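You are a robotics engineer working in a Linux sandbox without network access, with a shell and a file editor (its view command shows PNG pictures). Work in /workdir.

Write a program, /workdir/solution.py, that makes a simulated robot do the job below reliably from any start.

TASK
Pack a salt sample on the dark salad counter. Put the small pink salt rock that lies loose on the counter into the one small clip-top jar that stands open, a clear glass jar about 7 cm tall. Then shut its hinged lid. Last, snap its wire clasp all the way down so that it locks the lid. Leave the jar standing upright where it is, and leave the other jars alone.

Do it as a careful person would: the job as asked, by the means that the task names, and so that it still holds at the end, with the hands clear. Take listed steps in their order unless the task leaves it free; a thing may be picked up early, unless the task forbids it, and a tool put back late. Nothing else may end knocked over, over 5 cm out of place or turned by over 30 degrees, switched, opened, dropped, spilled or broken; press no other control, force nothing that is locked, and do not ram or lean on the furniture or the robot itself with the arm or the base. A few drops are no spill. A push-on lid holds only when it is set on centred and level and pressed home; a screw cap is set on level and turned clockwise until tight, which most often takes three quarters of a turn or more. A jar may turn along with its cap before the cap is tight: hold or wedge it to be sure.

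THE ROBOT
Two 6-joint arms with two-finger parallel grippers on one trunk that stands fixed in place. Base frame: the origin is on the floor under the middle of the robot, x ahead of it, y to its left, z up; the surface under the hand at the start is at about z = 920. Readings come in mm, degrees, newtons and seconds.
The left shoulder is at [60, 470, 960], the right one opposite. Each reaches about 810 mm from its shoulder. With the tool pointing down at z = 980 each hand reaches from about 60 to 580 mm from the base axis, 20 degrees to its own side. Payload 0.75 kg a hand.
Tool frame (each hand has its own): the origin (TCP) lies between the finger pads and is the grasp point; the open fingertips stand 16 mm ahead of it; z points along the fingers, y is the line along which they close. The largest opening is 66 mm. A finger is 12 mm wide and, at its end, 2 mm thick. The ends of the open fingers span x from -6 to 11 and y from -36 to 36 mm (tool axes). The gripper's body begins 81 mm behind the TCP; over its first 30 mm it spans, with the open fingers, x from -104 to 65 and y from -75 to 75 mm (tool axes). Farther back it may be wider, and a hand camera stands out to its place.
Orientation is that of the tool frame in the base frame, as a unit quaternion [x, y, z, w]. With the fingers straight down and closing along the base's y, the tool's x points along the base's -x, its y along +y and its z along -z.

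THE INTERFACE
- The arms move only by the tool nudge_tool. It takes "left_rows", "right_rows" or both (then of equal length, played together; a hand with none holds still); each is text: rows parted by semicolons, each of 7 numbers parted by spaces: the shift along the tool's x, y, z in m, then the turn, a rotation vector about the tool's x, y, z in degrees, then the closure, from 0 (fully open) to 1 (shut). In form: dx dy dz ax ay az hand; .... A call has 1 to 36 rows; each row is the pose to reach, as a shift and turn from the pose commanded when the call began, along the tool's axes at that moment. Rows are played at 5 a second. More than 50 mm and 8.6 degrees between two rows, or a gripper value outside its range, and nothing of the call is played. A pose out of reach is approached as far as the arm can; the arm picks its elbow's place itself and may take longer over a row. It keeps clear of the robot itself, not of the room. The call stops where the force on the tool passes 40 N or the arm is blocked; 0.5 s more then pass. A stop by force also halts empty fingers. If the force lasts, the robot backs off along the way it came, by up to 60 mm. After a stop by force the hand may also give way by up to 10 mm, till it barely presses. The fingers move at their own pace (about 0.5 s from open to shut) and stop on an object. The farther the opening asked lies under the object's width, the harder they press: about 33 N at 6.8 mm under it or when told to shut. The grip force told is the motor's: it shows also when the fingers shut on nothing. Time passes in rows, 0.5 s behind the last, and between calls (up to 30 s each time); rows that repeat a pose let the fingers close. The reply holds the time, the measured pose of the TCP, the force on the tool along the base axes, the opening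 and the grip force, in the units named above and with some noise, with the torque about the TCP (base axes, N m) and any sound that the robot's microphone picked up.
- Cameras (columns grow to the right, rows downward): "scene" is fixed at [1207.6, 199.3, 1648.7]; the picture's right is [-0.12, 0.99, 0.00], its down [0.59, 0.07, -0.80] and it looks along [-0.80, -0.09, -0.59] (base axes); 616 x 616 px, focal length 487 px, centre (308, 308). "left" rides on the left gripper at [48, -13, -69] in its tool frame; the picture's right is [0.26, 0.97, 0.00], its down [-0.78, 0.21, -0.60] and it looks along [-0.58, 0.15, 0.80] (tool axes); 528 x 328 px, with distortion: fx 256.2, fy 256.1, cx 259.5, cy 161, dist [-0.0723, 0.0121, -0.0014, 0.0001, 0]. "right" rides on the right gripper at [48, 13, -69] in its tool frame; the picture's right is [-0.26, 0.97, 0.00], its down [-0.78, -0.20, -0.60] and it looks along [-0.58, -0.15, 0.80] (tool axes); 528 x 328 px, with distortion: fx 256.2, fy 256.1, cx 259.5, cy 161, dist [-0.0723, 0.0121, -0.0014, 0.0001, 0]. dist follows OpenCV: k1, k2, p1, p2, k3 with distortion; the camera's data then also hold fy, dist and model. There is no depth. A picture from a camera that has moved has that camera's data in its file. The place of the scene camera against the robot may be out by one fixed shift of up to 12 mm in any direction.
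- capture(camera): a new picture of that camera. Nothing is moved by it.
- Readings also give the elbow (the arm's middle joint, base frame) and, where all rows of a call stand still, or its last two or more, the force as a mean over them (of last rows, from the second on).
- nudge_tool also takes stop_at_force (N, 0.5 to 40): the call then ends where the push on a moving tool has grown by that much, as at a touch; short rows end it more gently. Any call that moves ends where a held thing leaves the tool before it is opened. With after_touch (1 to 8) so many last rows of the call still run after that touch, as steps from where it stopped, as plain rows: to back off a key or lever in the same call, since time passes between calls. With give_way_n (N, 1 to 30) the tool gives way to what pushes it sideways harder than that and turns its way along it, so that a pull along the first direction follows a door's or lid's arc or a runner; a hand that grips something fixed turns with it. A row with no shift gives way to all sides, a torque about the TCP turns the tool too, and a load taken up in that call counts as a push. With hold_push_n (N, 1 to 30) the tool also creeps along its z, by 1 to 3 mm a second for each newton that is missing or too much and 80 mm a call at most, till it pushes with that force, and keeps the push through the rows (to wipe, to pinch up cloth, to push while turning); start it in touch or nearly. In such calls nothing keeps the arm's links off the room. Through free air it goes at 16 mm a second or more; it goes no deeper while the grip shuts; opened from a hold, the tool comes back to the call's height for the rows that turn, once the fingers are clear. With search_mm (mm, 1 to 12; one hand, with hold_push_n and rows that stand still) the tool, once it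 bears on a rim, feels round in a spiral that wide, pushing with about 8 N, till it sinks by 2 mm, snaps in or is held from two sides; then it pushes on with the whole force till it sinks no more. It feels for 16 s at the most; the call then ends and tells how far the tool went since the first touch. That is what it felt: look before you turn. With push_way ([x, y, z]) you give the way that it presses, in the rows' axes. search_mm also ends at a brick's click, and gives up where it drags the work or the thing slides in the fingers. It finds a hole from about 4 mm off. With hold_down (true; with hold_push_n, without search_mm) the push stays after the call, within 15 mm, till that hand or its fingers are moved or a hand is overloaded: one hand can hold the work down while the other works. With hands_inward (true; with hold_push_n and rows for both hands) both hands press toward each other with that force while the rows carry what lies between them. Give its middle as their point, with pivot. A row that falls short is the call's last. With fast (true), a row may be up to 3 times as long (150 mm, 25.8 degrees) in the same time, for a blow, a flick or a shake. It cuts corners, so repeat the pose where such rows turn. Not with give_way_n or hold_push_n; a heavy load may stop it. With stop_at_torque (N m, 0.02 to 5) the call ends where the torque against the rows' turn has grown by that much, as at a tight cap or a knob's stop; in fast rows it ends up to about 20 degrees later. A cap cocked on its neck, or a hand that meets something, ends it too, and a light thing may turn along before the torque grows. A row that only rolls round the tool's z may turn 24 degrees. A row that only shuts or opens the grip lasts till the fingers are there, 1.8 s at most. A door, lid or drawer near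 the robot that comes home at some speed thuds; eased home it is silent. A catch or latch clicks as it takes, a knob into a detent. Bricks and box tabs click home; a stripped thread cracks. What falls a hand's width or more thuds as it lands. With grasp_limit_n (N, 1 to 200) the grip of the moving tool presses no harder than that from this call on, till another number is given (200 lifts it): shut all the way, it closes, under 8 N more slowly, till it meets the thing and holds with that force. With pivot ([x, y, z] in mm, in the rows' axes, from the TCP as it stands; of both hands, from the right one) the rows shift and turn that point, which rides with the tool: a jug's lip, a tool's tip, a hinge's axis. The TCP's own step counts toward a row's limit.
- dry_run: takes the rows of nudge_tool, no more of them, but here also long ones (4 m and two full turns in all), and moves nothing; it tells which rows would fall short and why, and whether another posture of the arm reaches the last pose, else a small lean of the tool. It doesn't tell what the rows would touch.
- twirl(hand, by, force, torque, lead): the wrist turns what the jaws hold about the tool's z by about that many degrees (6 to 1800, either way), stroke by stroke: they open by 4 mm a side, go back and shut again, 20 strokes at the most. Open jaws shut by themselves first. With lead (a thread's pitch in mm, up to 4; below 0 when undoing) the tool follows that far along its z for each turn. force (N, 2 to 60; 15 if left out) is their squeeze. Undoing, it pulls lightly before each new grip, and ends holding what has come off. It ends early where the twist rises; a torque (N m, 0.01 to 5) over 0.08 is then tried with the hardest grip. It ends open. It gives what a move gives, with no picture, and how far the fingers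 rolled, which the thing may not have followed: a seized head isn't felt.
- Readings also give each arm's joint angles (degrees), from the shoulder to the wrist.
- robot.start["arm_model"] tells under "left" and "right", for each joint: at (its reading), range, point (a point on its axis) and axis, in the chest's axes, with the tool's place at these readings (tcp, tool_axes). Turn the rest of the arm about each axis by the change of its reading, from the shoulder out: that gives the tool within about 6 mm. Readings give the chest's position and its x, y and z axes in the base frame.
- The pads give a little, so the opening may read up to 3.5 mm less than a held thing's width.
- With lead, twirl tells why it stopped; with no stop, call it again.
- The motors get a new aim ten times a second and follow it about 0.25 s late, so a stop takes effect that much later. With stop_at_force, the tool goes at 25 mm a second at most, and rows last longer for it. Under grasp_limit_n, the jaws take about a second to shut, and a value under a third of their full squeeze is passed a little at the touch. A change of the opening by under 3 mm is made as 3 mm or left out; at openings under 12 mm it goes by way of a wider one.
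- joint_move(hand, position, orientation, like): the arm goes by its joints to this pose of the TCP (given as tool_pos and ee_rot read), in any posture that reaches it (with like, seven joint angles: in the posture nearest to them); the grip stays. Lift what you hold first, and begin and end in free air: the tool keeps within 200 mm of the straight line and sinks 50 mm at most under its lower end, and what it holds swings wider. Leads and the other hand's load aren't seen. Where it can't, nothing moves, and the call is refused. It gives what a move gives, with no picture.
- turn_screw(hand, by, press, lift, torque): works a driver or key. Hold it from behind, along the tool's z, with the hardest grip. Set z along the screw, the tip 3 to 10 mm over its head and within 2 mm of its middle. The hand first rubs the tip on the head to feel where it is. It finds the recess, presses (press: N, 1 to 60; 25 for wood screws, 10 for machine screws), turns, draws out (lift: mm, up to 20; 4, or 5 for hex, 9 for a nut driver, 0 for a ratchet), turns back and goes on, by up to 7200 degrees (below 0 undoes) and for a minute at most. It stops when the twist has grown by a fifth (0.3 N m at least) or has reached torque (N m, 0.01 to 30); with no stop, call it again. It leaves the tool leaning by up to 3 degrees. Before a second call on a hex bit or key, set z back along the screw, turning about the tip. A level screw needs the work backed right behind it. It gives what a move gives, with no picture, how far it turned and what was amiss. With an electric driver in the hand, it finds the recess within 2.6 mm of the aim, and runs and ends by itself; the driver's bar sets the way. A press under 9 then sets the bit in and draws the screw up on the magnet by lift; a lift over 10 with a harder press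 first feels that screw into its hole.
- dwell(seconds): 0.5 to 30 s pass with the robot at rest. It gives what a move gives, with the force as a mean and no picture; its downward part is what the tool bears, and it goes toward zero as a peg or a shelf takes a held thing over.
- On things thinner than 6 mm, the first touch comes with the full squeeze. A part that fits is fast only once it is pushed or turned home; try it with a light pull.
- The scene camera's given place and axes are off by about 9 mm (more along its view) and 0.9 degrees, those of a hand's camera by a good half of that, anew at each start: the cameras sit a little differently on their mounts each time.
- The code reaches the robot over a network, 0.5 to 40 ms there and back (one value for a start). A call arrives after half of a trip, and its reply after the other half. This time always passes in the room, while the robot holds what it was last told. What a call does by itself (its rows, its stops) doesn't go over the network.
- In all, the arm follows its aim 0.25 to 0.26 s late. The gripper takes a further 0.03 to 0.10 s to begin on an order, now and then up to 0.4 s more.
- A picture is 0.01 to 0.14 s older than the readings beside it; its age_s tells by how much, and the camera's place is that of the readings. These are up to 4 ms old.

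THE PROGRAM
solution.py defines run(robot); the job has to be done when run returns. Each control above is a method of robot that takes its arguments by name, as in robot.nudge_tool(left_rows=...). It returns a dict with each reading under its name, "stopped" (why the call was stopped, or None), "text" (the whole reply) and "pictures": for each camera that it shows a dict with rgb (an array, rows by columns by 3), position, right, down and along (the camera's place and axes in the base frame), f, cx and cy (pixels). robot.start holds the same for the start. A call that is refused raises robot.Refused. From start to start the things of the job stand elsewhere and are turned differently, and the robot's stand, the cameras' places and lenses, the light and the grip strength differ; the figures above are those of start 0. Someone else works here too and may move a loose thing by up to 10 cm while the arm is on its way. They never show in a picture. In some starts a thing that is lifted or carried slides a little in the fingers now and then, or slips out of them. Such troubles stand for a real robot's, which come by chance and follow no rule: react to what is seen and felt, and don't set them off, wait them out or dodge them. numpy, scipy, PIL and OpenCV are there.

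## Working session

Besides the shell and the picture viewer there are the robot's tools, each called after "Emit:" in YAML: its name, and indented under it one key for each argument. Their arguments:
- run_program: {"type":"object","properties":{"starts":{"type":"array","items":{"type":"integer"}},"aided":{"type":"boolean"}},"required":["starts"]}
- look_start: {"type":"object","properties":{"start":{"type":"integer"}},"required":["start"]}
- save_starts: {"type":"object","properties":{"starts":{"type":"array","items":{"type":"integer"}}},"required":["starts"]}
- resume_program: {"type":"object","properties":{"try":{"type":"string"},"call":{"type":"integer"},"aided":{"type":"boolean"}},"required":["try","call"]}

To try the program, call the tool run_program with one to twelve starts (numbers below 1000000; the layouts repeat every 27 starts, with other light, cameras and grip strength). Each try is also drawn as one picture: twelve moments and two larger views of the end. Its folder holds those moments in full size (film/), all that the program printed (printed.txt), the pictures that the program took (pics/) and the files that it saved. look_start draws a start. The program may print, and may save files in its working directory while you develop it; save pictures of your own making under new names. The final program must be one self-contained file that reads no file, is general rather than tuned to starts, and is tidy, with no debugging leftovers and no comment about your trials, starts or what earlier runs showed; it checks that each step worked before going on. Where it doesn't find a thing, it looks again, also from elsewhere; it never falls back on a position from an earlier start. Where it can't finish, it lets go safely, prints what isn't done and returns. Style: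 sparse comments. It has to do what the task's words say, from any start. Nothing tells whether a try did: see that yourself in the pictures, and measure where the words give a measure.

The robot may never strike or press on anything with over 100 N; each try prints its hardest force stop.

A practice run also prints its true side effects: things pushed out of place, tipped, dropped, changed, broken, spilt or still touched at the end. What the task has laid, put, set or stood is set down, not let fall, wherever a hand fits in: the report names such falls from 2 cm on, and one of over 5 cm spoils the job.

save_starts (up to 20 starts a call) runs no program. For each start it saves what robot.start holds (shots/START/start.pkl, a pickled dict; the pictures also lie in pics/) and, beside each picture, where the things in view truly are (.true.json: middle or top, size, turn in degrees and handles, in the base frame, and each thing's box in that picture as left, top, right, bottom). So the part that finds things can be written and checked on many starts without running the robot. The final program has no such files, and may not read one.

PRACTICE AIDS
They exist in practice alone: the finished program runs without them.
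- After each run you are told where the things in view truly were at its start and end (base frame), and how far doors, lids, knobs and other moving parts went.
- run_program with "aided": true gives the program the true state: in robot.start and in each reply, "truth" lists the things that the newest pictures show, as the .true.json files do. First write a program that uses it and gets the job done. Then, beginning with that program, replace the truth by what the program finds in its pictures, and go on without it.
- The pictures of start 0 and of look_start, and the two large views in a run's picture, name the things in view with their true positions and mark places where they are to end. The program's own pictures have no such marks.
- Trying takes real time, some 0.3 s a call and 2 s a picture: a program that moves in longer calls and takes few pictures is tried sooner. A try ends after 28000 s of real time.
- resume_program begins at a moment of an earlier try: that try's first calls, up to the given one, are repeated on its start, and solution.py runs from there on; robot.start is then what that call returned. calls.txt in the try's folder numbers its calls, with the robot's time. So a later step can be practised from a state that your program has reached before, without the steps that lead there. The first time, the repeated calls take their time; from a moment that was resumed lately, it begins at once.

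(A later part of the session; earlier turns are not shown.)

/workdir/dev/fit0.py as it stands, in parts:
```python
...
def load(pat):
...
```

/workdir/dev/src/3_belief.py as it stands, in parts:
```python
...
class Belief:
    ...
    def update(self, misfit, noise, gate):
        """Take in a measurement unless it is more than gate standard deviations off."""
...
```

Emit:
run_program:
  starts: [1003,2217,3341,4470,5512,6689,7754,8830,9968,10111,20345,38]

```text
start 1003: the program ran to its end; ended at 230 s after 118 calls; force stops 0; side effects: none; picture: runs/031_start1003/film.png
truly, at the start (base frame, mm): small pink salt rock middle [438.0, 276.0, 929.0], turned 22.0 degrees; clip-top jar middle [455.0, -110.0, 950.0], turned -56.0 degrees; clip-top jar lid middle [506.0, -76.0, 1015.0], turned to 125.0 degrees (shut 0.0, open 125.0); clip-top jar clasp middle [407.0, -142.0, 952.0], turned to 100.0 degrees (shut 0.0, open 100.0); clump of cucumber slices middle [549.0, -386.0, 1015.0], turned -149.0 degrees; clump of cucumber slices middle [524.0, -430.0, 1015.0], turned -89.0 degrees; big cork lid middle [574.0, -429.0, 1123.0], turned 97.0 degrees; clump of cucumber slices middle [530.0, -407.0, 977.0], turned -116.0 degrees; clump of cucumber slices middle [571.0, -379.0, 977.0], turned -176.0 degrees; clump of cucumber slices middle [599.0, -385.0, 1015.0], turned 151.0 degrees; clump of cucumber slices middle [544.0, -389.0, 939.0], turned -143.0 degrees; clump of cucumber slices middle [533.0, -457.0, 977.0], turned -56.0 degrees; big pickle jar middle [574.0, -429.0, 1014.0], turned 97.0 degrees; clump of cucumber slices middle [550.0, -473.0, 1015.0], turned -29.0 degrees; clump of cucumber slices middle [594.0, -383.0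, 939.0], turned 157.0 degrees; clump of cucumber slices middle [616.0, -401.0, 977.0], turned 124.0 degrees
truly, at the end (base frame, mm): small pink salt rock middle [454.0, -106.0, 933.0], turned 177.0 degrees; clip-top jar middle [453.0, -110.0, 950.0], turned -59.0 degrees; clip-top jar lid middle [453.0, -110.0, 993.0], turned to -0.0 degrees (shut 0.0, open 125.0); clip-top jar clasp middle [418.0, -132.0, 981.0], turned to 0.0 degrees (shut 0.0, open 100.0); big cork lid middle [574.0, -429.0, 1123.0], turned 97.0 degrees; clump of cucumber slices middle [524.0, -430.0, 1015.0], turned -89.0 degrees; clump of cucumber slices middle [549.0, -386.0, 1015.0], turned -149.0 degrees; clump of cucumber slices middle [550.0, -473.0, 1015.0], turned -29.0 degrees; clump of cucumber slices middle [530.0, -407.0, 977.0], turned -116.0 degrees; clump of cucumber slices middle [533.0, -457.0, 977.0], turned -56.0 degrees; clump of cucumber slices middle [525.0, -435.0, 939.0], turned -83.0 degrees; big pickle jar middle [574.0, -429.0, 1014.0], turned 97.0 degrees; clump of cucumber slices middle [571.0, -379.0, 977.0], turned -176.0 degrees; clump of cucumber slices middle [599.0, -385.0, 1015.0], turned 151.0 degrees; clump of cucumber slices middle [600.0, -472.0, 1015.0], turned 31.0 degrees; clump of cucumber slices middle [544.0, -389.0, 939.0], turned -143.0 degrees
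truly, parts that move: clip-top jar lid turns from 0 (shut) to 125 (open) degrees: 125 at the start, -0 to 125 on the way, -0 at the end; clip-top jar clasp turns from 0 (shut) to 100 (open) degrees: 100 at the start, -0 to 100 on the way, 0 at the end

start 2217: the program ran to its end; ended at 40 s after 17 calls; force stops 0; side effects: none; picture: runs/031_start2217/film.png
truly, at the start (base frame, mm): small pink salt rock middle [662.0, -68.0, 944.0], turned -108.0 degrees; clip-top jar middle [547.0, -120.0, 965.0], turned -131.0 degrees; clip-top jar lid middle [593.0, -160.0, 1030.0], turned to 125.0 degrees (shut 0.0, open 125.0); clip-top jar clasp middle [503.0, -82.0, 967.0], turned to 100.0 degrees (shut 0.0, open 100.0)
truly, at the end (base frame, mm): small pink salt rock middle [662.0, -68.0, 944.0], turned -108.0 degrees; clip-top jar middle [547.0, -120.0, 965.0], turned -131.0 degrees; clip-top jar lid middle [593.0, -160.0, 1030.0], turned to 125.0 degrees (shut 0.0, open 125.0); clip-top jar clasp middle [503.0, -82.0, 967.0], turned to 100.0 degrees (shut 0.0, open 100.0); clump of cucumber slices middle [493.0, -721.0, 1030.0], turned -103.0 degrees; big cork lid middle [542.0, -732.0, 1138.0], turned 83.0 degrees; clump of cucumber slices middle [503.0, -700.0, 992.0], turned -130.0 degrees; clump of cucumber slices middle [522.0, -686.0, 954.0], turned -157.0 degrees; clump of cucumber slices middle [575.0, -695.0, 1030.0], turned 137.0 degrees
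truly, parts that move: clip-top jar lid turns from 0 (shut) to 125 (open) degrees: 125 at the start, 125 to 125 on the way, 125 at the end; clip-top jar clasp turns from 0 (shut) to 100 (open) degrees: 100 at the start, 100 to 100 on the way, 100 at the end
Not finished, neither hand can take the salt rock where it lies: the salt rock is not in the jar, the lid is not shut, the clasp is not locked, the hands are not clear.

start 3341: the program ran to its end; ended at 247 s after 120 calls; force stops 0; side effects: none; picture: runs/031_start3341/film.png
truly, at the start (base frame, mm): small pink salt rock middle [572.0, -43.0, 929.0], turned 138.0 degrees; clip-top jar middle [463.0, -66.0, 951.0], turned -147.0 degrees; clip-top jar lid middle [496.0, -117.0, 1016.0], turned to 125.0 degrees (shut 0.0, open 125.0); clip-top jar clasp middle [432.0, -18.0, 953.0], turned to 100.0 degrees (shut 0.0, open 100.0)
truly, at the end (base frame, mm): small pink salt rock middle [476.0, -65.0, 934.0], turned -170.0 degrees; clip-top jar middle [461.0, -64.0, 951.0], turned -147.0 degrees; clip-top jar lid middle [461.0, -64.0, 993.0], turned to -0.0 degrees (shut 0.0, open 125.0); clip-top jar clasp middle [439.0, -29.0, 982.0], turned to 0.0 degrees (shut 0.0, open 100.0); big cork lid middle [569.0, -671.0, 1124.0], turned 89.0 degrees; clump of cucumber slices middle [519.0, -665.0, 1016.0], turned -97.0 degrees; clump of cucumber slices middle [527.0, -643.0, 978.0], turned -124.0 degrees; clump of cucumber slices middle [599.0, -631.0, 1016.0], turned 143.0 degrees; clump of cucumber slices middle [544.0, -627.0, 940.0], turned -151.0 degrees; clump of cucumber slices middle [524.0, -693.0, 978.0], turned -64.0 degrees; clump of cucumber slices middle [538.0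, -711.0, 1016.0], turned -37.0 degrees; clump of cucumber slices middle [519.0, -670.0, 940.0], turned -91.0 degrees; big pickle jar middle [569.0, -671.0, 1015.0], turned 89.0 degrees
truly, parts that move: clip-top jar lid turns from 0 (shut) to 125 (open) degrees: 125 at the start, -0 to 125 on the way, -0 at the end; clip-top jar clasp turns from 0 (shut) to 100 (open) degrees: 100 at the start, 0 to 100 on the way, 0 at the end

start 4470: the program ran to its end; ended at 196 s after 100 calls; force stops 0; side effects: none; picture: runs/031_start4470/film.png
truly, at the start (base frame, mm): small pink salt rock middle [472.0, 187.0, 932.0], turned -47.0 degrees; clip-top jar middle [369.0, -30.0, 954.0], turned 14.0 degrees; clip-top jar lid middle [354.0, 29.0, 1019.0], turned to 125.0 degrees (shut 0.0, open 125.0); clip-top jar clasp middle [384.0, -86.0, 956.0], turned to 100.0 degrees (shut 0.0, open 100.0); clump of cucumber slices middle [373.0, -327.0, 1019.0], turned -159.0 degrees; big cork lid middle [390.0, -374.0, 1127.0], turned 87.0 degrees; clump of cucumber slices middle [341.0, -366.0, 1019.0], turned -99.0 degrees; clump of cucumber slices middle [350.0, -344.0, 981.0], turned -126.0 degrees; clump of cucumber slices middle [422.0, -335.0, 1019.0], turned 141.0 degrees; clump of cucumber slices middle [396.0, -324.0, 981.0], turned 174.0 degrees; clump of cucumber slices middle [368.0, -329.0, 943.0], turned -153.0 degrees; big pickle jar middle [390.0, -374.0, 1018.0], turned 87.0 degrees; clump of cucumber slices middle [345.0, -394.0, 981.0], turned -66.0 degrees; clump of cucumber slices middle [359.0, -413.0, 1019.0], turned -39.0 degrees; clump of cucumber slices middle [341.0, -371.0, 943.0], turned -93.0 degrees; clump of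 cucumber slices middle [440.0, -382.0, 1019.0], turned 81.0 degrees
truly, at the end (base frame, mm): small pink salt rock middle [369.0, -45.0, 937.0], turned 75.0 degrees; clip-top jar middle [373.0, -32.0, 954.0], turned 13.0 degrees; clip-top jar lid middle [373.0, -32.0, 997.0], turned to -0.0 degrees (shut 0.0, open 125.0); clip-top jar clasp middle [382.0, -73.0, 985.0], turned to 0.0 degrees (shut 0.0, open 100.0); big cork lid middle [390.0, -374.0, 1127.0], turned 87.0 degrees; clump of cucumber slices middle [359.0, -413.0, 1019.0], turned -39.0 degrees; clump of cucumber slices middle [341.0, -366.0, 1019.0], turned -99.0 degrees; clump of cucumber slices middle [408.0, -421.0, 1019.0], turned 21.0 degrees; clump of cucumber slices middle [373.0, -327.0, 1019.0], turned -159.0 degrees; clump of cucumber slices middle [345.0, -394.0, 981.0], turned -66.0 degrees; big pickle jar middle [390.0, -374.0, 1018.0], turned 87.0 degrees; clump of cucumber slices middle [385.0, -424.0, 981.0], turned -6.0 degrees; clump of cucumber slices middle [350.0, -344.0, 981.0], turned -126.0 degrees; clump of cucumber slices middle [431.0, -403.0, 981.0], turned 54.0 degrees; clump of cucumber slices middle [396.0, -324.0, 981.0], turned 174.0 degrees; clump of cucumber slices middle [341.0, -371.0, 943.0], turned -93.0 degrees
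truly, parts that move: clip-top jar lid turns from 0 (shut) to 125 (open) degrees: 125 at the start, -0 to 125 on the way, -0 at the end; clip-top jar clasp turns from 0 (shut) to 100 (open) degrees: 100 at the start, -0 to 100 on the way, 0 at the end

start 5512: the program ran to its end; ended at 225 s after 117 calls; force stops 0; side effects: none; picture: runs/031_start5512/film.png
truly, at the start (base frame, mm): small pink salt rock middle [438.0, 276.0, 925.0], turned 22.0 degrees; clip-top jar middle [455.0, -110.0, 947.0], turned -56.0 degrees; clip-top jar lid middle [506.0, -76.0, 1012.0], turned to 125.0 degrees (shut 0.0, open 125.0); clip-top jar clasp middle [407.0, -142.0, 949.0], turned to 100.0 degrees (shut 0.0, open 100.0); clump of cucumber slices middle [549.0, -386.0, 1012.0], turned -149.0 degrees; big cork lid middle [574.0, -429.0, 1120.0], turned 97.0 degrees; clump of cucumber slices middle [530.0, -407.0, 974.0], turned -116.0 degrees; clump of cucumber slices middle [571.0, -379.0, 974.0], turned -176.0 degrees; clump of cucumber slices middle [544.0, -389.0, 936.0], turned -143.0 degrees; clump of cucumber slices middle [599.0, -385.0, 1012.0], turned 151.0 degrees; big pickle jar middle [574.0, -429.0, 1011.0], turned 97.0 degrees; clump of cucumber slices middle [550.0, -473.0, 1012.0], turned -29.0 degrees; clump of cucumber slices middle [594.0, -383.0, 936.0], turned 157.0 degrees; iced tea dispenser middle [662.0, 720.0, 1106.0], turned 97.0 degrees; clump of cucumber slices middle [624.0, -428.0, 1012.0], turned 91.0 degrees
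truly, at the end (base frame, mm): small pink salt rock middle [453.0, -111.0, 929.0], turned -67.0 degrees; clip-top jar middle [456.0, -111.0, 947.0], turned -56.0 degrees; clip-top jar lid middle [456.0, -111.0, 990.0], turned to -0.0 degrees (shut 0.0, open 125.0); clip-top jar clasp middle [421.0, -134.0, 978.0], turned to 0.0 degrees (shut 0.0, open 100.0); big cork lid middle [574.0, -429.0, 1120.0], turned 97.0 degrees; clump of cucumber slices middle [524.0, -430.0, 1012.0], turned -89.0 degrees; clump of cucumber slices middle [549.0, -386.0, 1012.0], turned -149.0 degrees; clump of cucumber slices middle [550.0, -473.0, 1012.0], turned -29.0 degrees; clump of cucumber slices middle [530.0, -407.0, 974.0], turned -116.0 degrees; clump of cucumber slices middle [533.0, -457.0, 974.0], turned -56.0 degrees; clump of cucumber slices middle [525.0, -435.0, 936.0], turned -83.0 degrees; big pickle jar middle [574.0, -429.0, 1011.0], turned 97.0 degrees; clump of cucumber slices middle [599.0, -385.0, 1012.0], turned 151.0 degrees; clump of cucumber slices middle [600.0, -472.0, 1012.0], turned 31.0 degrees; clump of cucumber slices middle [571.0, -379.0, 974.0], turned -176.0 degrees; clump of cucumber slices middle [578.0, -479.0, 974.0], turned 4.0 degrees
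truly, parts that move: clip-top jar lid turns from 0 (shut) to 125 (open) degrees: 125 at the start, -0 to 125 on the way, -0 at the end; clip-top jar clasp turns from 0 (shut) to 100 (open) degrees: 100 at the start, 0 to 100 on the way, 0 at the end

start 6689: the program ran to its end; ended at 252 s after 123 calls; force stops 0; side effects: none; picture: runs/031_start6689/film.png
truly, at the start (base frame, mm): small pink salt rock middle [572.0, -43.0, 935.0], turned 138.0 degrees; clip-top jar middle [463.0, -66.0, 956.0], turned -147.0 degrees; clip-top jar lid middle [496.0, -117.0, 1021.0], turned to 125.0 degrees (shut 0.0, open 125.0); clip-top jar clasp middle [432.0, -18.0, 958.0], turned to 100.0 degrees (shut 0.0, open 100.0); iced tea dispenser middle [710.0, 545.0, 1115.0], turned 89.0 degrees
truly, at the end (base frame, mm): small pink salt rock middle [454.0, -56.0, 940.0], turned 149.0 degrees; clip-top jar middle [464.0, -66.0, 956.0], turned -144.0 degrees; clip-top jar lid middle [464.0, -66.0, 999.0], turned to -0.0 degrees (shut 0.0, open 125.0); clip-top jar clasp middle [440.0, -32.0, 987.0], turned to 0.0 degrees (shut 0.0, open 100.0); big cork lid middle [569.0, -671.0, 1129.0], turned 89.0 degrees; clump of cucumber slices middle [524.0, -693.0, 983.0], turned -64.0 degrees; clump of cucumber slices middle [519.0, -670.0, 945.0], turned -91.0 degrees; big pickle jar middle [569.0, -671.0, 1020.0], turned 89.0 degrees
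truly, parts that move: clip-top jar lid turns from 0 (shut) to 125 (open) degrees: 125 at the start, -0 to 125 on the way, -0 at the end; clip-top jar clasp turns from 0 (shut) to 100 (open) degrees: 100 at the start, 0 to 100 on the way, 0 at the end

start 7754: the program ran to its end; ended at 257 s after 124 calls; force stops 0; side effects: none; picture: runs/031_start7754/film.png
truly, at the start (base frame, mm): small pink salt rock middle [585.0, 369.0, 930.0], turned 172.0 degrees; clip-top jar middle [512.0, -20.0, 951.0], turned -5.0 degrees; clip-top jar lid middle [517.0, 41.0, 1016.0], turned to 125.0 degrees (shut 0.0, open 125.0); clip-top jar clasp middle [506.0, -77.0, 953.0], turned to 100.0 degrees (shut 0.0, open 100.0); clump of cucumber slices middle [563.0, -303.0, 1016.0], turned -158.0 degrees; clump of cucumber slices middle [532.0, -343.0, 1016.0], turned -98.0 degrees; clump of cucumber slices middle [541.0, -321.0, 978.0], turned -125.0 degrees; big cork lid middle [582.0, -349.0, 1124.0], turned 88.0 degrees; clump of cucumber slices middle [586.0, -300.0, 978.0], turned 175.0 degrees; clump of cucumber slices middle [558.0, -305.0, 940.0], turned -152.0 degrees; clump of cucumber slices middle [532.0, -348.0, 940.0], turned -92.0 degrees; clump of cucumber slices middle [612.0, -310.0, 1016.0], turned 142.0 degrees; big pickle jar middle [582.0, -349.0, 1015.0], turned 88.0 degrees
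truly, at the end (base frame, mm): small pink salt rock middle [523.0, -1.0, 935.0], turned 172.0 degrees; clip-top jar middle [516.0, -11.0, 951.0], turned -2.0 degrees; clip-top jar lid middle [516.0, -11.0, 994.0], turned to -0.0 degrees (shut 0.0, open 125.0); clip-top jar clasp middle [515.0, -53.0, 982.0], turned to 0.0 degrees (shut 0.0, open 100.0); big cork lid middle [582.0, -349.0, 1124.0], turned 88.0 degrees; clump of cucumber slices middle [532.0, -343.0, 1016.0], turned -98.0 degrees; clump of cucumber slices middle [551.0, -389.0, 1016.0], turned -38.0 degrees; clump of cucumber slices middle [536.0, -371.0, 978.0], turned -65.0 degrees; clump of cucumber slices middle [541.0, -321.0, 978.0], turned -125.0 degrees; clump of cucumber slices middle [563.0, -303.0, 1016.0], turned -158.0 degrees; clump of cucumber slices middle [601.0, -396.0, 1016.0], turned 22.0 degrees; clump of cucumber slices middle [532.0, -348.0, 940.0], turned -92.0 degrees; clump of cucumber slices middle [578.0, -399.0, 978.0], turned -5.0 degrees; big pickle jar middle [582.0, -349.0, 1015.0], turned 88.0 degrees; clump of cucumber slices middle [555.0, -392.0, 940.0], turned -32.0 degrees; clump of cucumber slices middle [612.0, -310.0, 1016.0], turned 142.0 degrees
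truly, parts that move: clip-top jar lid turns from 0 (shut) to 125 (open) degrees: 125 at the start, -0 to 125 on the way, -0 at the end; clip-top jar clasp turns from 0 (shut) to 100 (open) degrees: 100 at the start, -0 to 100 on the way, 0 at the end; iced tea dispenser tap turns from 0 (shut) to 90 (open) degrees: 0 at the start, 0 to 0 on the way, 0 at the end

start 8830: the program ran to its end; ended at 205 s after 99 calls; force stops 0; side effects: none; picture: runs/031_start8830/film.png
truly, at the start (base frame, mm): small pink salt rock middle [392.0, 222.0, 935.0], turned 143.0 degrees; clip-top jar middle [469.0, -21.0, 957.0], turned 2.0 degrees; clip-top jar lid middle [467.0, 40.0, 1022.0], turned to 125.0 degrees (shut 0.0, open 125.0); clip-top jar clasp middle [471.0, -78.0, 959.0], turned to 100.0 degrees (shut 0.0, open 100.0); big cork lid middle [425.0, -433.0, 1130.0], turned 87.0 degrees; clump of cucumber slices middle [375.0, -425.0, 1022.0], turned -99.0 degrees; clump of cucumber slices middle [384.0, -404.0, 984.0], turned -126.0 degrees; clump of cucumber slices middle [456.0, -394.0, 1022.0], turned 141.0 degrees; clump of cucumber slices middle [402.0, -389.0, 946.0], turned -153.0 degrees; big pickle jar middle [425.0, -433.0, 1021.0], turned 87.0 degrees; clump of cucumber slices middle [375.0, -430.0, 946.0], turned -93.0 degrees; clump of cucumber slices middle [379.0, -453.0, 984.0], turned -66.0 degrees; clump of cucumber slices middle [393.0, -472.0, 1022.0], turned -39.0 degrees; clump of cucumber slices middle [474.0, -441.0, 1022.0], turned 81.0 degrees; clump of cucumber slices middle [397.0, -475.0, 946.0], turned -33.0 degrees
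truly, at the end (base frame, mm): small pink salt rock middle [464.0, -37.0, 940.0], turned -42.0 degrees; clip-top jar middle [470.0, -24.0, 957.0], turned 3.0 degrees; clip-top jar lid middle [470.0, -24.0, 1000.0], turned to -0.0 degrees (shut 0.0, open 125.0); clip-top jar clasp middle [472.0, -66.0, 988.0], turned to 0.0 degrees (shut 0.0, open 100.0); big cork lid middle [425.0, -433.0, 1130.0], turned 87.0 degrees; clump of cucumber slices middle [375.0, -425.0, 1022.0], turned -99.0 degrees; clump of cucumber slices middle [393.0, -472.0, 1022.0], turned -39.0 degrees; clump of cucumber slices middle [407.0, -386.0, 1022.0], turned -159.0 degrees; clump of cucumber slices middle [379.0, -453.0, 984.0], turned -66.0 degrees; clump of cucumber slices middle [384.0, -404.0, 984.0], turned -126.0 degrees; clump of cucumber slices middle [442.0, -480.0, 1022.0], turned 21.0 degrees; big pickle jar middle [425.0, -433.0, 1021.0], turned 87.0 degrees; clump of cucumber slices middle [456.0, -394.0, 1022.0], turned 141.0 degrees; clump of cucumber slices middle [419.0, -483.0, 984.0], turned -6.0 degrees; clump of cucumber slices middle [430.0, -383.0, 984.0], turned 174.0 degrees; clump of cucumber slices middle [375.0, -430.0, 946.0], turned -93.0 degrees
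truly, parts that move: clip-top jar lid turns from 0 (shut) to 125 (open) degrees: 125 at the start, -0 to 125 on the way, -0 at the end; clip-top jar clasp turns from 0 (shut) to 100 (open) degrees: 100 at the start, -0 to 100 on the way, 0 at the end

start 9968: the program ran to its end; ended at 257 s after 121 calls; force stops 0; side effects: none; picture: runs/031_start9968/film.png
truly, at the start (base frame, mm): small pink salt rock middle [585.0, 369.0, 929.0], turned 172.0 degrees; clip-top jar middle [512.0, -20.0, 951.0], turned -5.0 degrees; clip-top jar lid middle [517.0, 41.0, 1016.0], turned to 125.0 degrees (shut 0.0, open 125.0); clip-top jar clasp middle [506.0, -77.0, 953.0], turned to 100.0 degrees (shut 0.0, open 100.0); clump of cucumber slices middle [563.0, -303.0, 1016.0], turned -158.0 degrees; clump of cucumber slices middle [532.0, -343.0, 1016.0], turned -98.0 degrees; clump of cucumber slices middle [541.0, -321.0, 978.0], turned -125.0 degrees; big cork lid middle [582.0, -349.0, 1124.0], turned 88.0 degrees; clump of cucumber slices middle [586.0, -300.0, 978.0], turned 175.0 degrees; clump of cucumber slices middle [558.0, -305.0, 940.0], turned -152.0 degrees; clump of cucumber slices middle [532.0, -348.0, 940.0], turned -92.0 degrees; clump of cucumber slices middle [612.0, -310.0, 1016.0], turned 142.0 degrees; big pickle jar middle [582.0, -349.0, 1015.0], turned 88.0 degrees
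truly, at the end (base frame, mm): small pink salt rock middle [522.0, -16.0, 934.0], turned 114.0 degrees; clip-top jar middle [512.0, -22.0, 951.0], turned -7.0 degrees; clip-top jar lid middle [512.0, -22.0, 993.0], turned to -0.0 degrees (shut 0.0, open 125.0); clip-top jar clasp middle [507.0, -64.0, 982.0], turned to 0.0 degrees (shut 0.0, open 100.0); big cork lid middle [582.0, -349.0, 1124.0], turned 88.0 degrees; clump of cucumber slices middle [532.0, -343.0, 1016.0], turned -98.0 degrees; clump of cucumber slices middle [551.0, -389.0, 1016.0], turned -38.0 degrees; clump of cucumber slices middle [536.0, -371.0, 978.0], turned -65.0 degrees; clump of cucumber slices middle [563.0, -303.0, 1016.0], turned -158.0 degrees; clump of cucumber slices middle [541.0, -321.0, 978.0], turned -125.0 degrees; clump of cucumber slices middle [601.0, -396.0, 1016.0], turned 22.0 degrees; clump of cucumber slices middle [532.0, -348.0, 940.0], turned -92.0 degrees; clump of cucumber slices middle [578.0, -399.0, 978.0], turned -5.0 degrees; big pickle jar middle [582.0, -349.0, 1015.0], turned 88.0 degrees; clump of cucumber slices middle [555.0, -392.0, 940.0], turned -32.0 degrees; clump of cucumber slices middle [612.0, -310.0, 1016.0], turned 142.0 degrees
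truly, parts that move: clip-top jar lid turns from 0 (shut) to 125 (open) degrees: 125 at the start, -0 to 125 on the way, -0 at the end; clip-top jar clasp turns from 0 (shut) to 100 (open) degrees: 100 at the start, 0 to 100 on the way, 0 at the end

start 10111: the program ran to its end; ended at 224 s after 111 calls; force stops 0; side effects: none; picture: runs/031_start10111/film.png
truly, at the start (base frame, mm): small pink salt rock middle [675.0, 295.0, 925.0], turned 179.0 degrees; clip-top jar middle [557.0, 70.0, 947.0], turned -133.0 degrees; clip-top jar lid middle [601.0, 28.0, 1012.0], turned to 125.0 degrees (shut 0.0, open 125.0); clip-top jar clasp middle [515.0, 109.0, 949.0], turned to 100.0 degrees (shut 0.0, open 100.0); clump of cucumber slices middle [558.0, -357.0, 1012.0], turned -43.0 degrees; clump of cucumber slices middle [544.0, -309.0, 1012.0], turned -103.0 degrees; big cork lid middle [592.0, -320.0, 1120.0], turned 83.0 degrees; clump of cucumber slices middle [545.0, -338.0, 974.0], turned -70.0 degrees; clump of cucumber slices middle [584.0, -370.0, 974.0], turned -10.0 degrees; clump of cucumber slices middle [607.0, -368.0, 1012.0], turned 17.0 degrees; clump of cucumber slices middle [562.0, -360.0, 936.0], turned -37.0 degrees; clump of cucumber slices middle [554.0, -288.0, 974.0], turned -130.0 degrees; clump of cucumber slices middle [543.0, -314.0, 936.0], turned -97.0 degrees; big pickle jar middle [592.0, -320.0, 1011.0], turned 83.0 degrees; clump of cucumber slices middle [578.0, -273.0, 1012.0], turned -163.0 degrees; clump of cucumber slices middle [612.0, -366.0, 936.0], turned 23.0 degrees
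truly, at the end (base frame, mm): small pink salt rock middle [573.0, 71.0, 930.0], turned 168.0 degrees; clip-top jar middle [560.0, 69.0, 947.0], turned -136.0 degrees; clip-top jar lid middle [560.0, 69.0, 989.0], turned to -0.0 degrees (shut 0.0, open 125.0); clip-top jar clasp middle [531.0, 99.0, 978.0], turned to 0.0 degrees (shut 0.0, open 100.0); big cork lid middle [592.0, -320.0, 1120.0], turned 83.0 degrees; clump of cucumber slices middle [558.0, -357.0, 1012.0], turned -43.0 degrees; clump of cucumber slices middle [544.0, -309.0, 1012.0], turned -103.0 degrees; clump of cucumber slices middle [545.0, -338.0, 974.0], turned -70.0 degrees; clump of cucumber slices middle [607.0, -368.0, 1012.0], turned 17.0 degrees; clump of cucumber slices middle [554.0, -288.0, 974.0], turned -130.0 degrees; clump of cucumber slices middle [584.0, -370.0, 974.0], turned -10.0 degrees; clump of cucumber slices middle [578.0, -273.0, 1012.0], turned -163.0 degrees; clump of cucumber slices middle [543.0, -314.0, 936.0], turned -97.0 degrees; big pickle jar middle [592.0, -320.0, 1011.0], turned 83.0 degrees; clump of cucumber slices middle [562.0, -360.0, 936.0], turned -37.0 degrees; clump of cucumber slices middle [641.0, -332.0, 1012.0], turned 77.0 degrees
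truly, parts that move: clip-top jar lid turns from 0 (shut) to 125 (open) degrees: 125 at the start, -0 to 125 on the way, -0 at the end; clip-top jar clasp turns from 0 (shut) to 100 (open) degrees: 100 at the start, 0 to 100 on the way, 0 at the end

start 20345: the program ran to its end; ended at 259 s after 131 calls; force stops 0; side effects: none; picture: runs/031_start20345/film.png
truly, at the start (base frame, mm): small pink salt rock middle [532.0, 181.0, 931.0], turned -98.0 degrees; clip-top jar middle [450.0, -72.0, 952.0], turned 45.0 degrees; clip-top jar lid middle [407.0, -29.0, 1017.0], turned to 125.0 degrees (shut 0.0, open 125.0); clip-top jar clasp middle [490.0, -113.0, 954.0], turned to 100.0 degrees (shut 0.0, open 100.0); big cork lid middle [500.0, -401.0, 1125.0], turned 90.0 degrees; clump of cucumber slices middle [480.0, -355.0, 1017.0], turned -156.0 degrees; clump of cucumber slices middle [450.0, -396.0, 1017.0], turned -96.0 degrees; clump of cucumber slices middle [458.0, -374.0, 979.0], turned -123.0 degrees; clump of cucumber slices middle [503.0, -351.0, 979.0], turned 177.0 degrees; clump of cucumber slices middle [529.0, -361.0, 1017.0], turned 144.0 degrees; clump of cucumber slices middle [475.0, -358.0, 941.0], turned -150.0 degrees; big pickle jar middle [500.0, -401.0, 1016.0], turned 90.0 degrees; clump of cucumber slices middle [470.0, -441.0, 1017.0], turned -36.0 degrees; clump of cucumber slices middle [455.0, -424.0, 979.0], turned -63.0 degrees; clump of cucumber slices middle [450.0, -401.0, 941.0], turned -90.0 degrees; clump of cucumber slices middle [549.0, -407.0, 1017.0], turned 84.0 degrees
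truly, at the end (base frame, mm): small pink salt rock middle [442.0, -77.0, 936.0], turned -66.0 degrees; clip-top jar middle [450.0, -75.0, 952.0], turned 46.0 degrees; clip-top jar lid middle [450.0, -75.0, 995.0], turned to -0.0 degrees (shut 0.0, open 125.0); clip-top jar clasp middle [481.0, -104.0, 983.0], turned to 0.0 degrees (shut 0.0, open 100.0); big cork lid middle [500.0, -401.0, 1125.0], turned 90.0 degrees; clump of cucumber slices middle [450.0, -396.0, 1017.0], turned -96.0 degrees; clump of cucumber slices middle [470.0, -441.0, 1017.0], turned -36.0 degrees; clump of cucumber slices middle [480.0, -355.0, 1017.0], turned -156.0 degrees; clump of cucumber slices middle [455.0, -424.0, 979.0], turned -63.0 degrees; clump of cucumber slices middle [458.0, -374.0, 979.0], turned -123.0 degrees; clump of cucumber slices middle [520.0, -447.0, 1017.0], turned 24.0 degrees; big pickle jar middle [500.0, -401.0, 1016.0], turned 90.0 degrees; clump of cucumber slices middle [497.0, -451.0, 979.0], turned -3.0 degrees; clump of cucumber slices middle [450.0, -401.0, 941.0], turned -90.0 degrees; clump of cucumber slices middle [529.0, -361.0, 1017.0], turned 144.0 degrees; clump of cucumber slices middle [503.0, -351.0, 979.0], turned 177.0 degrees
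truly, parts that move: clip-top jar lid turns from 0 (shut) to 125 (open) degrees: 125 at the start, -0 to 125 on the way, -0 at the end; clip-top jar clasp turns from 0 (shut) to 100 (open) degrees: 100 at the start, -0 to 100 on the way, 0 at the end

start 38: the program ran to its end; ended at 254 s after 130 calls; force stops 2, the hardest at 40 N; side effects: none; picture: runs/031_start38/film.png
truly, at the start (base frame, mm): small pink salt rock middle [539.0, 92.0, 925.0], turned 178.0 degrees; clip-top jar middle [460.0, -55.0, 946.0], turned 84.0 degrees; clip-top jar lid middle [400.0, -49.0, 1011.0], turned to 125.0 degrees (shut 0.0, open 125.0); clip-top jar clasp middle [517.0, -61.0, 948.0], turned to 100.0 degrees (shut 0.0, open 100.0); clump of cucumber slices middle [561.0, -458.0, 1011.0], turned -162.0 degrees; clump of cucumber slices middle [527.0, -495.0, 1011.0], turned -102.0 degrees; clump of cucumber slices middle [537.0, -474.0, 973.0], turned -129.0 degrees; big cork lid middle [576.0, -506.0, 1119.0], turned 84.0 degrees; clump of cucumber slices middle [556.0, -460.0, 935.0], turned -156.0 degrees
truly, at the end (base frame, mm): small pink salt rock middle [446.0, -53.0, 930.0], turned 118.0 degrees; clip-top jar middle [459.0, -55.0, 946.0], turned 74.0 degrees; clip-top jar lid middle [459.0, -55.0, 989.0], turned to -0.0 degrees (shut 0.0, open 125.0); clip-top jar clasp middle [499.0, -66.0, 977.0], turned to 0.0 degrees (shut 0.0, open 100.0); big cork lid middle [576.0, -506.0, 1119.0], turned 84.0 degrees; clump of cucumber slices middle [527.0, -495.0, 1011.0], turned -102.0 degrees; clump of cucumber slices middle [561.0, -458.0, 1011.0], turned -162.0 degrees; clump of cucumber slices middle [542.0, -543.0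, 1011.0], turned -42.0 degrees; clump of cucumber slices middle [537.0, -474.0, 973.0], turned -129.0 degrees; clump of cucumber slices middle [529.0, -523.0, 973.0], turned -69.0 degrees; clump of cucumber slices middle [526.0, -500.0, 935.0], turned -96.0 degrees; big pickle jar middle [576.0, -506.0, 1010.0], turned 84.0 degrees; clump of cucumber slices middle [584.0, -456.0, 973.0], turned 171.0 degrees; clump of cucumber slices middle [609.0, -469.0, 1011.0], turned 138.0 degrees; clump of cucumber slices middle [591.0, -553.0, 1011.0], turned 18.0 degrees; clump of cucumber slices middle [556.0, -460.0, 935.0], turned -156.0 degrees
truly, parts that move: clip-top jar lid turns from 0 (shut) to 125 (open) degrees: 125 at the start, -0 to 125 on the way, -0 at the end; clip-top jar clasp turns from 0 (shut) to 100 (open) degrees: 100 at the start, -0 to 100 on the way, 0 at the end
```

Emit:
save_starts:
  starts: [2217,100000,100001,100002,100003,100004,100005,100006,100007,100008,100009,100010,100011,100012,100013,100014,100015,100016,100017,100018]

```text
shots/2217: start.pkl, pics/000_scene.true.json, pics/000_right.true.json, pics/000_left.true.json
shots/100000: start.pkl, pics/000_scene.true.json, pics/000_right.true.json, pics/000_left.true.json
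shots/100001: start.pkl, pics/000_scene.true.json, pics/000_right.true.json, pics/000_left.true.json
shots/100002: start.pkl, pics/000_scene.true.json, pics/000_right.true.json, pics/000_left.true.json
shots/100003: start.pkl, pics/000_scene.true.json, pics/000_right.true.json, pics/000_left.true.json
shots/100004: start.pkl, pics/000_scene.true.json, pics/000_right.true.json, pics/000_left.true.json
shots/100005: start.pkl, pics/000_scene.true.json, pics/000_right.true.json, pics/000_left.true.json
shots/100006: start.pkl, pics/000_scene.true.json, pics/000_right.true.json, pics/000_left.true.json
shots/100007: start.pkl, pics/000_scene.true.json, pics/000_right.true.json, pics/000_left.true.json
shots/100008: start.pkl, pics/000_scene.true.json, pics/000_right.true.json, pics/000_left.true.json
shots/100009: start.pkl, pics/000_scene.true.json, pics/000_right.true.json, pics/000_left.true.json
shots/100010: start.pkl, pics/000_scene.true.json, pics/000_right.true.json, pics/000_left.true.json
shots/100011: start.pkl, pics/000_scene.true.json, pics/000_right.true.json, pics/000_left.true.json
shots/100012: start.pkl, pics/000_scene.true.json, pics/000_right.true.json, pics/000_left.true.json
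shots/100013: start.pkl, pics/000_scene.true.json, pics/000_right.true.json, pics/000_left.true.json
shots/100014: start.pkl, pics/000_scene.true.json, pics/000_right.true.json, pics/000_left.true.json
shots/100015: start.pkl, pics/000_scene.true.json, pics/000_right.true.json, pics/000_left.true.json
shots/100016: start.pkl, pics/000_scene.true.json, pics/000_right.true.json, pics/000_left.true.json
shots/100017: start.pkl, pics/000_scene.true.json, pics/000_right.true.json, pics/000_left.true.json
shots/100018: start.pkl, pics/000_scene.true.json, pics/000_right.true.json, pics/000_left.true.json
```

```bash
cd /workdir; cat dev/src/*.py > dev/bak/v031.py; cat dev/src/1_geometry.py | sed -n 1,100p
```

```text
"""Put the salt rock into the open clip-top jar, shut its lid and snap its clasp.

Lengths are in mm and angles in degrees. A pose is (midpoint of the fingertips, tool axes).
The jar's frame stands at its foot, with x toward the clasp.
"""
from collections import deque
from copy import copy
from functools import cached_property, partial
from itertools import product

import cv2
import numpy as np
from scipy.ndimage import map_coordinates
from scipy.spatial.transform import Rotation

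UP = np.array([0., 0., 1.])
MIRROR = np.array([1., -1., 1.])

UPPER_ARM, FOREARM, HAND, CRANK = 305.9, 300., 199.7, 11.23
TIP = np.array([2.4, 0., 16.])
WIDE = 66.1
FINGER_EDGES = np.array([
    [[-2.78, 33.29, 15.17], [-21.45, 38.27, -38.47]],
    [[1.18, 35.04, -1.63], [-12.79, 38.69, -41.55]],
    [[1.09, 35.14, -1.65], [9.17, 39.26, -42.91]],
    [[7.02, 33.51, 17.39], [17.21, 39.04, -35.89]],
    [[6.07, 34.90, 20.16], [17.10, 55.80, -31.86]],
    [[-2.13, 33.09, 15.62], [6.97, 33.24, 15.96]]])

COUNTER = 920.
ROCK_RADIUS = 14.
JAR_RADIUS, MOUTH_RADIUS, JAR_HEIGHT = 34., 27.2, 72.
JAR_MIDDLE = np.array([0., 0., 55.])
LID_PIVOT, LID_OPEN, LID_RADIUS, LID_TOP = np.array([-36., 0., 74.]), 125., 31., 82.
CLASP_PIVOT, CLASP_OPEN, CLASP_LENGTH, CLASP_WIDTH = np.array([37.3, 0., 46.]), 100., 33., 20.


class Setback(Exception):
    """A step went wrong and can be tried again."""


class ForceStop(Setback):
    """A move ended at the force limit."""


class Failure(Exception):
    """The job cannot be finished."""


def rx(angle):
    c, s = np.cos(np.radians(angle)), np.sin(np.radians(angle))
    return np.array([[1, 0, 0], [0, c, -s], [0, s, c]])


def ry(angle):
    c, s = np.cos(np.radians(angle)), np.sin(np.radians(angle))
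    return np.array([[c, 0, s], [0, 1, 0], [-s, 0, c]])


def rz(angle):
    c, s = np.cos(np.radians(angle)), np.sin(np.radians(angle))
    return np.array([[c, -s, 0], [s, c, 0], [0, 0, 1]])


def from_rotvec(vector):
    return Rotation.from_rotvec(vector, degrees=True).as_matrix()


def to_rotvec(axes):
    return Rotation.from_matrix(axes).as_rotvec(degrees=True)


def norm(vectors):
    return np.linalg.norm(vectors, axis=-1)


def heading(vector):
    return np.degrees(np.arctan2(vector[1], vector[0]))


def wrap(angle):
    return (angle + 180) % 360 - 180


def grid(*ranges):
    return np.stack(np.meshgrid(*ranges), -1).reshape(-1, len(ranges)).astype(float)


def jacobian(function, x, step=1e-3):
    base = function(x)
    return base, np.stack([(function(x + d * step) - base) / step for d in np.eye(len(x))], -1)


def pointing(azimuth, lean, roll=0.):
    """Tool axes with the fingers down and leaning toward the azimuth."""
    return rz(azimuth) @ ry(180 - lean) @ rz(roll)


def lean_of(axes):
    return np.degrees(np.arccos(np.clip(-axes[2, 2], -1, 1)))
```

Emit:
save_starts:
  starts: [100019,100020,100021,100022,100023,100024,100025,100026,100027,100028,100029,100030,100031,100032,100033,100034,100035,100036,100037,100038]

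```text
shots/100019: start.pkl, pics/000_scene.true.json, pics/000_right.true.json, pics/000_left.true.json
shots/100020: start.pkl, pics/000_scene.true.json, pics/000_right.true.json, pics/000_left.true.json
shots/100021: start.pkl, pics/000_scene.true.json, pics/000_right.true.json, pics/000_left.true.json
shots/100022: start.pkl, pics/000_scene.true.json, pics/000_right.true.json, pics/000_left.true.json
shots/100023: start.pkl, pics/000_scene.true.json, pics/000_right.true.json, pics/000_left.true.json
shots/100024: start.pkl, pics/000_scene.true.json, pics/000_right.true.json, pics/000_left.true.json
shots/100025: start.pkl, pics/000_scene.true.json, pics/000_right.true.json, pics/000_left.true.json
shots/100026: start.pkl, pics/000_scene.true.json, pics/000_right.true.json, pics/000_left.true.json
shots/100027: start.pkl, pics/000_scene.true.json, pics/000_right.true.json, pics/000_left.true.json
shots/100028: start.pkl, pics/000_scene.true.json, pics/000_right.true.json, pics/000_left.true.json
shots/100029: start.pkl, pics/000_scene.true.json, pics/000_right.true.json, pics/000_left.true.json
shots/100030: start.pkl, pics/000_scene.true.json, pics/000_right.true.json, pics/000_left.true.json
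shots/100031: start.pkl, pics/000_scene.true.json, pics/000_right.true.json, pics/000_left.true.json
shots/100032: start.pkl, pics/000_scene.true.json, pics/000_right.true.json, pics/000_left.true.json
shots/100033: start.pkl, pics/000_scene.true.json, pics/000_right.true.json, pics/000_left.true.json
shots/100034: start.pkl, pics/000_scene.true.json, pics/000_right.true.json, pics/000_left.true.json
shots/100035: start.pkl, pics/000_scene.true.json, pics/000_right.true.json, pics/000_left.true.json
shots/100036: start.pkl, pics/000_scene.true.json, pics/000_right.true.json, pics/000_left.true.json
shots/100037: start.pkl, pics/000_scene.true.json, pics/000_right.true.json, pics/000_left.true.json
shots/100038: start.pkl, pics/000_scene.true.json, pics/000_right.true.json, pics/000_left.true.json
```

Emit:
save_starts:
  starts: [100039,100040,100041,100042,100043,100044,100045,100046,100047,100048,100049,100050,100051,100052,100053,100054,100055,100056,100057,100058]

```text
shots/100039: start.pkl, pics/000_scene.true.json, pics/000_right.true.json, pics/000_left.true.json
shots/100040: start.pkl, pics/000_scene.true.json, pics/000_right.true.json, pics/000_left.true.json
shots/100041: start.pkl, pics/000_scene.true.json, pics/000_right.true.json, pics/000_left.true.json
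shots/100042: start.pkl, pics/000_scene.true.json, pics/000_right.true.json, pics/000_left.true.json
shots/100043: start.pkl, pics/000_scene.true.json, pics/000_right.true.json, pics/000_left.true.json
shots/100044: start.pkl, pics/000_scene.true.json, pics/000_right.true.json, pics/000_left.true.json
shots/100045: start.pkl, pics/000_scene.true.json, pics/000_right.true.json, pics/000_left.true.json
shots/100046: start.pkl, pics/000_scene.true.json, pics/000_right.true.json, pics/000_left.true.json
shots/100047: start.pkl, pics/000_scene.true.json, pics/000_right.true.json, pics/000_left.true.json
shots/100048: start.pkl, pics/000_scene.true.json, pics/000_right.true.json, pics/000_left.true.json
shots/100049: start.pkl, pics/000_scene.true.json, pics/000_right.true.json, pics/000_left.true.json
shots/100050: start.pkl, pics/000_scene.true.json, pics/000_right.true.json, pics/000_left.true.json
shots/100051: start.pkl, pics/000_scene.true.json, pics/000_right.true.json, pics/000_left.true.json
shots/100052: start.pkl, pics/000_scene.true.json, pics/000_right.true.json, pics/000_left.true.json
shots/100053: start.pkl, pics/000_scene.true.json, pics/000_right.true.json, pics/000_left.true.json
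shots/100054: start.pkl, pics/000_scene.true.json, pics/000_right.true.json, pics/000_left.true.json
shots/100055: start.pkl, pics/000_scene.true.json, pics/000_right.true.json, pics/000_left.true.json
shots/100056: start.pkl, pics/000_scene.true.json, pics/000_right.true.json, pics/000_left.true.json
shots/100057: start.pkl, pics/000_scene.true.json, pics/000_right.true.json, pics/000_left.true.json
shots/100058: start.pkl, pics/000_scene.true.json, pics/000_right.true.json, pics/000_left.true.json
```

```bash
cd /workdir && cat > dev/variants.py <<'E'
import json,glob,numpy as np,collections
V=collections.defaultdict(lambda:collections.defaultdict(list))
for f in glob.glob('shots/*/pics/000_scene.true.json'):
    s=int(f.split('/')[1]);T={}
    for g in glob.glob(f'shots/{s}/pics/*.true.json'):T.update({t['name']:t for t in json.load(open(g))['things']})
    if 'clip-top jar' not in T or 'small pink salt rock' not in T:print('missing',s);continue
    j=T['clip-top jar'];r=T['small pink salt rock']['centre'];V[s%27][(round(j['centre'][0]/4)*4,round(j['centre'][1]/4)*4,round(r[0]/4)*4,round(r[1]/4)*4)].append(s)
for l in sorted(V):
    if len(V[l])>1:print(l,*[f'{k}x{len(v)} e.g.{min(v)};' for k,v in V[l].items()])
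E
python dev/variants.py
```

```text
2 (480, -112, 576, -8)x1 e.g.2; (536, -68, 632, 36)x2 e.g.100010;
3 (512, -416, 628, -368)x4 e.g.3; (548, -120, 664, -68)x1 e.g.2217;
8 (516, 16, 492, 200)x1 e.g.8; (468, 72, 448, 252)x2 e.g.35; (456, -128, 432, 52)x1 e.g.100043;
9 (464, -44, 544, 140)x3 e.g.9; (464, -44, 544, 144)x1 e.g.100044;
11 (404, -100, 484, 48)x3 e.g.11; (460, -56, 540, 92)x1 e.g.38;
12 (576, -168, 704, 104)x3 e.g.39; (528, -224, 656, 48)x1 e.g.12;
14 (352, -20, 432, 232)x3 e.g.41; (448, -72, 532, 180)x1 e.g.14;
15 (368, -32, 472, 188)x3 e.g.15; (420, -32, 520, 184)x1 e.g.100050;
20 (464, -64, 572, -44)x3 e.g.20; (512, -16, 624, 8)x2 e.g.47;
21 (524, 72, 608, 248)x3 e.g.21; (480, 16, 564, 192)x1 e.g.100029;
22 (508, -84, 580, 212)x3 e.g.22; (520, 16, 588, 312)x1 e.g.100003;
23 (428, -60, 480, 76)x2 e.g.23; (468, 96, 520, 228)x2 e.g.100004;
```

```bash
cd /workdir && for r in runs/031_*; do echo "$(basename $r): $(grep 'SEE rock' $r/trace.txt | sed -E 's/.*SEE rock (True|False) \[[^]]*\] \[[^]]*\] \[ *([-0-9]+)\.[0-9]* +([-0-9]+).*/\1:\2,\3/; s/True://' | tr '\n' ' ') | w $(grep 'still_holding' $r/trace.txt | sed -E 's/.* w ([0-9.]+) .*/\1/' | tr '\n' ' ') | cl $(grep 'SEE jar' $r/trace.txt | grep 'lid 0\|False' | sed -E 's/.*cl ([-0-9]+).*/\1/; s/.*False.*/X/' | tr '\n' ' ')"; done; for r in runs/02[6-9]_* runs/030_*; do echo -n "$(grep 'still_holding' $r/trace.txt | sed -E 's/.* w ([0-9.]+) .*/\1/' | tr '\n' ' ');"; done
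```

```text
031_start1003: 426,267 432,273 433,274 370,71 370,70 369,70  | w 25.8 25.8 23.6  | cl 98 59 25 0 
031_start10111: 676,297 676,297  | w 25.4 25.4  | cl 99 100 72 50 25 0 
031_start20345: 527,185 529,181 530,181 426,101 425,101 425,101  | w 25.8 25.8 25.8  | cl 100 60 38 26 0 
031_start2217: 659,-66  | w  | cl 
031_start3341: 567,-46 571,-48 570,-48  | w 25.8 25.8  | cl 99 65 45 45 25 25 0 
031_start38: 546,90 537,97 537,97  | w 25.4 25.4  | cl 100 79 63 51 40 0 
031_start4470: 467,190 469,184 469,184  | w 25.3 25.3  | cl 100 100 60 28 0 
031_start5512: 419,266 430,272 431,273 350,49 350,47 350,47  | w 25.9 25.4 25.4  | cl 99 61 26 0 
031_start6689: 565,-44 570,-49 569,-48  | w 25.6 25.6  | cl 99 62 43 42 27 28 0 
031_start7754: 591,373 589,370 588,370 365,-15 366,-13  | w 25.8 25.8 25.8  | cl 99 99 61 28 0 
031_start8830: 393,218 390,220 391,221  | w 25.8 25.8  | cl 99 100 60 27 1 
031_start9968: 579,375 589,369 588,369 328,-16 328,-15  | w 25.4 25.4 25.4  | cl 98 100 63 27 0 
25.3 25.3 ;25.7 25.7 ;25.9 25.9 ;25.5 25.2 25.2 ;25.3 25.3 ;25.5 25.5 ;25.9 25.9 ;25.7 25.5 25.5 ;;24.8 24.8 ;25.4 25.4 ;25.7 25.7 ;;;25.8 25.8 25.8 ;25.4 25.4 ;26.0 25.7 25.7 ;25.7 25.7 ;25.9 25.9 ;25.2 25.2 ;25.3 25.3 25.3 ;25.4 25.4 ;25.8 25.8 ;25.4 25.3 ;25.4 25.4 25.7 25.4 ;25.9 25.9 ;25.2 25.2 ;25.7 25.4 25.4 ;25.6 25.6 ;25.9 25.9 ;25.6 25.4 ;25.3 25.3 ;25.7 25.7 25.7 ;26.0 25.5 ;
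```

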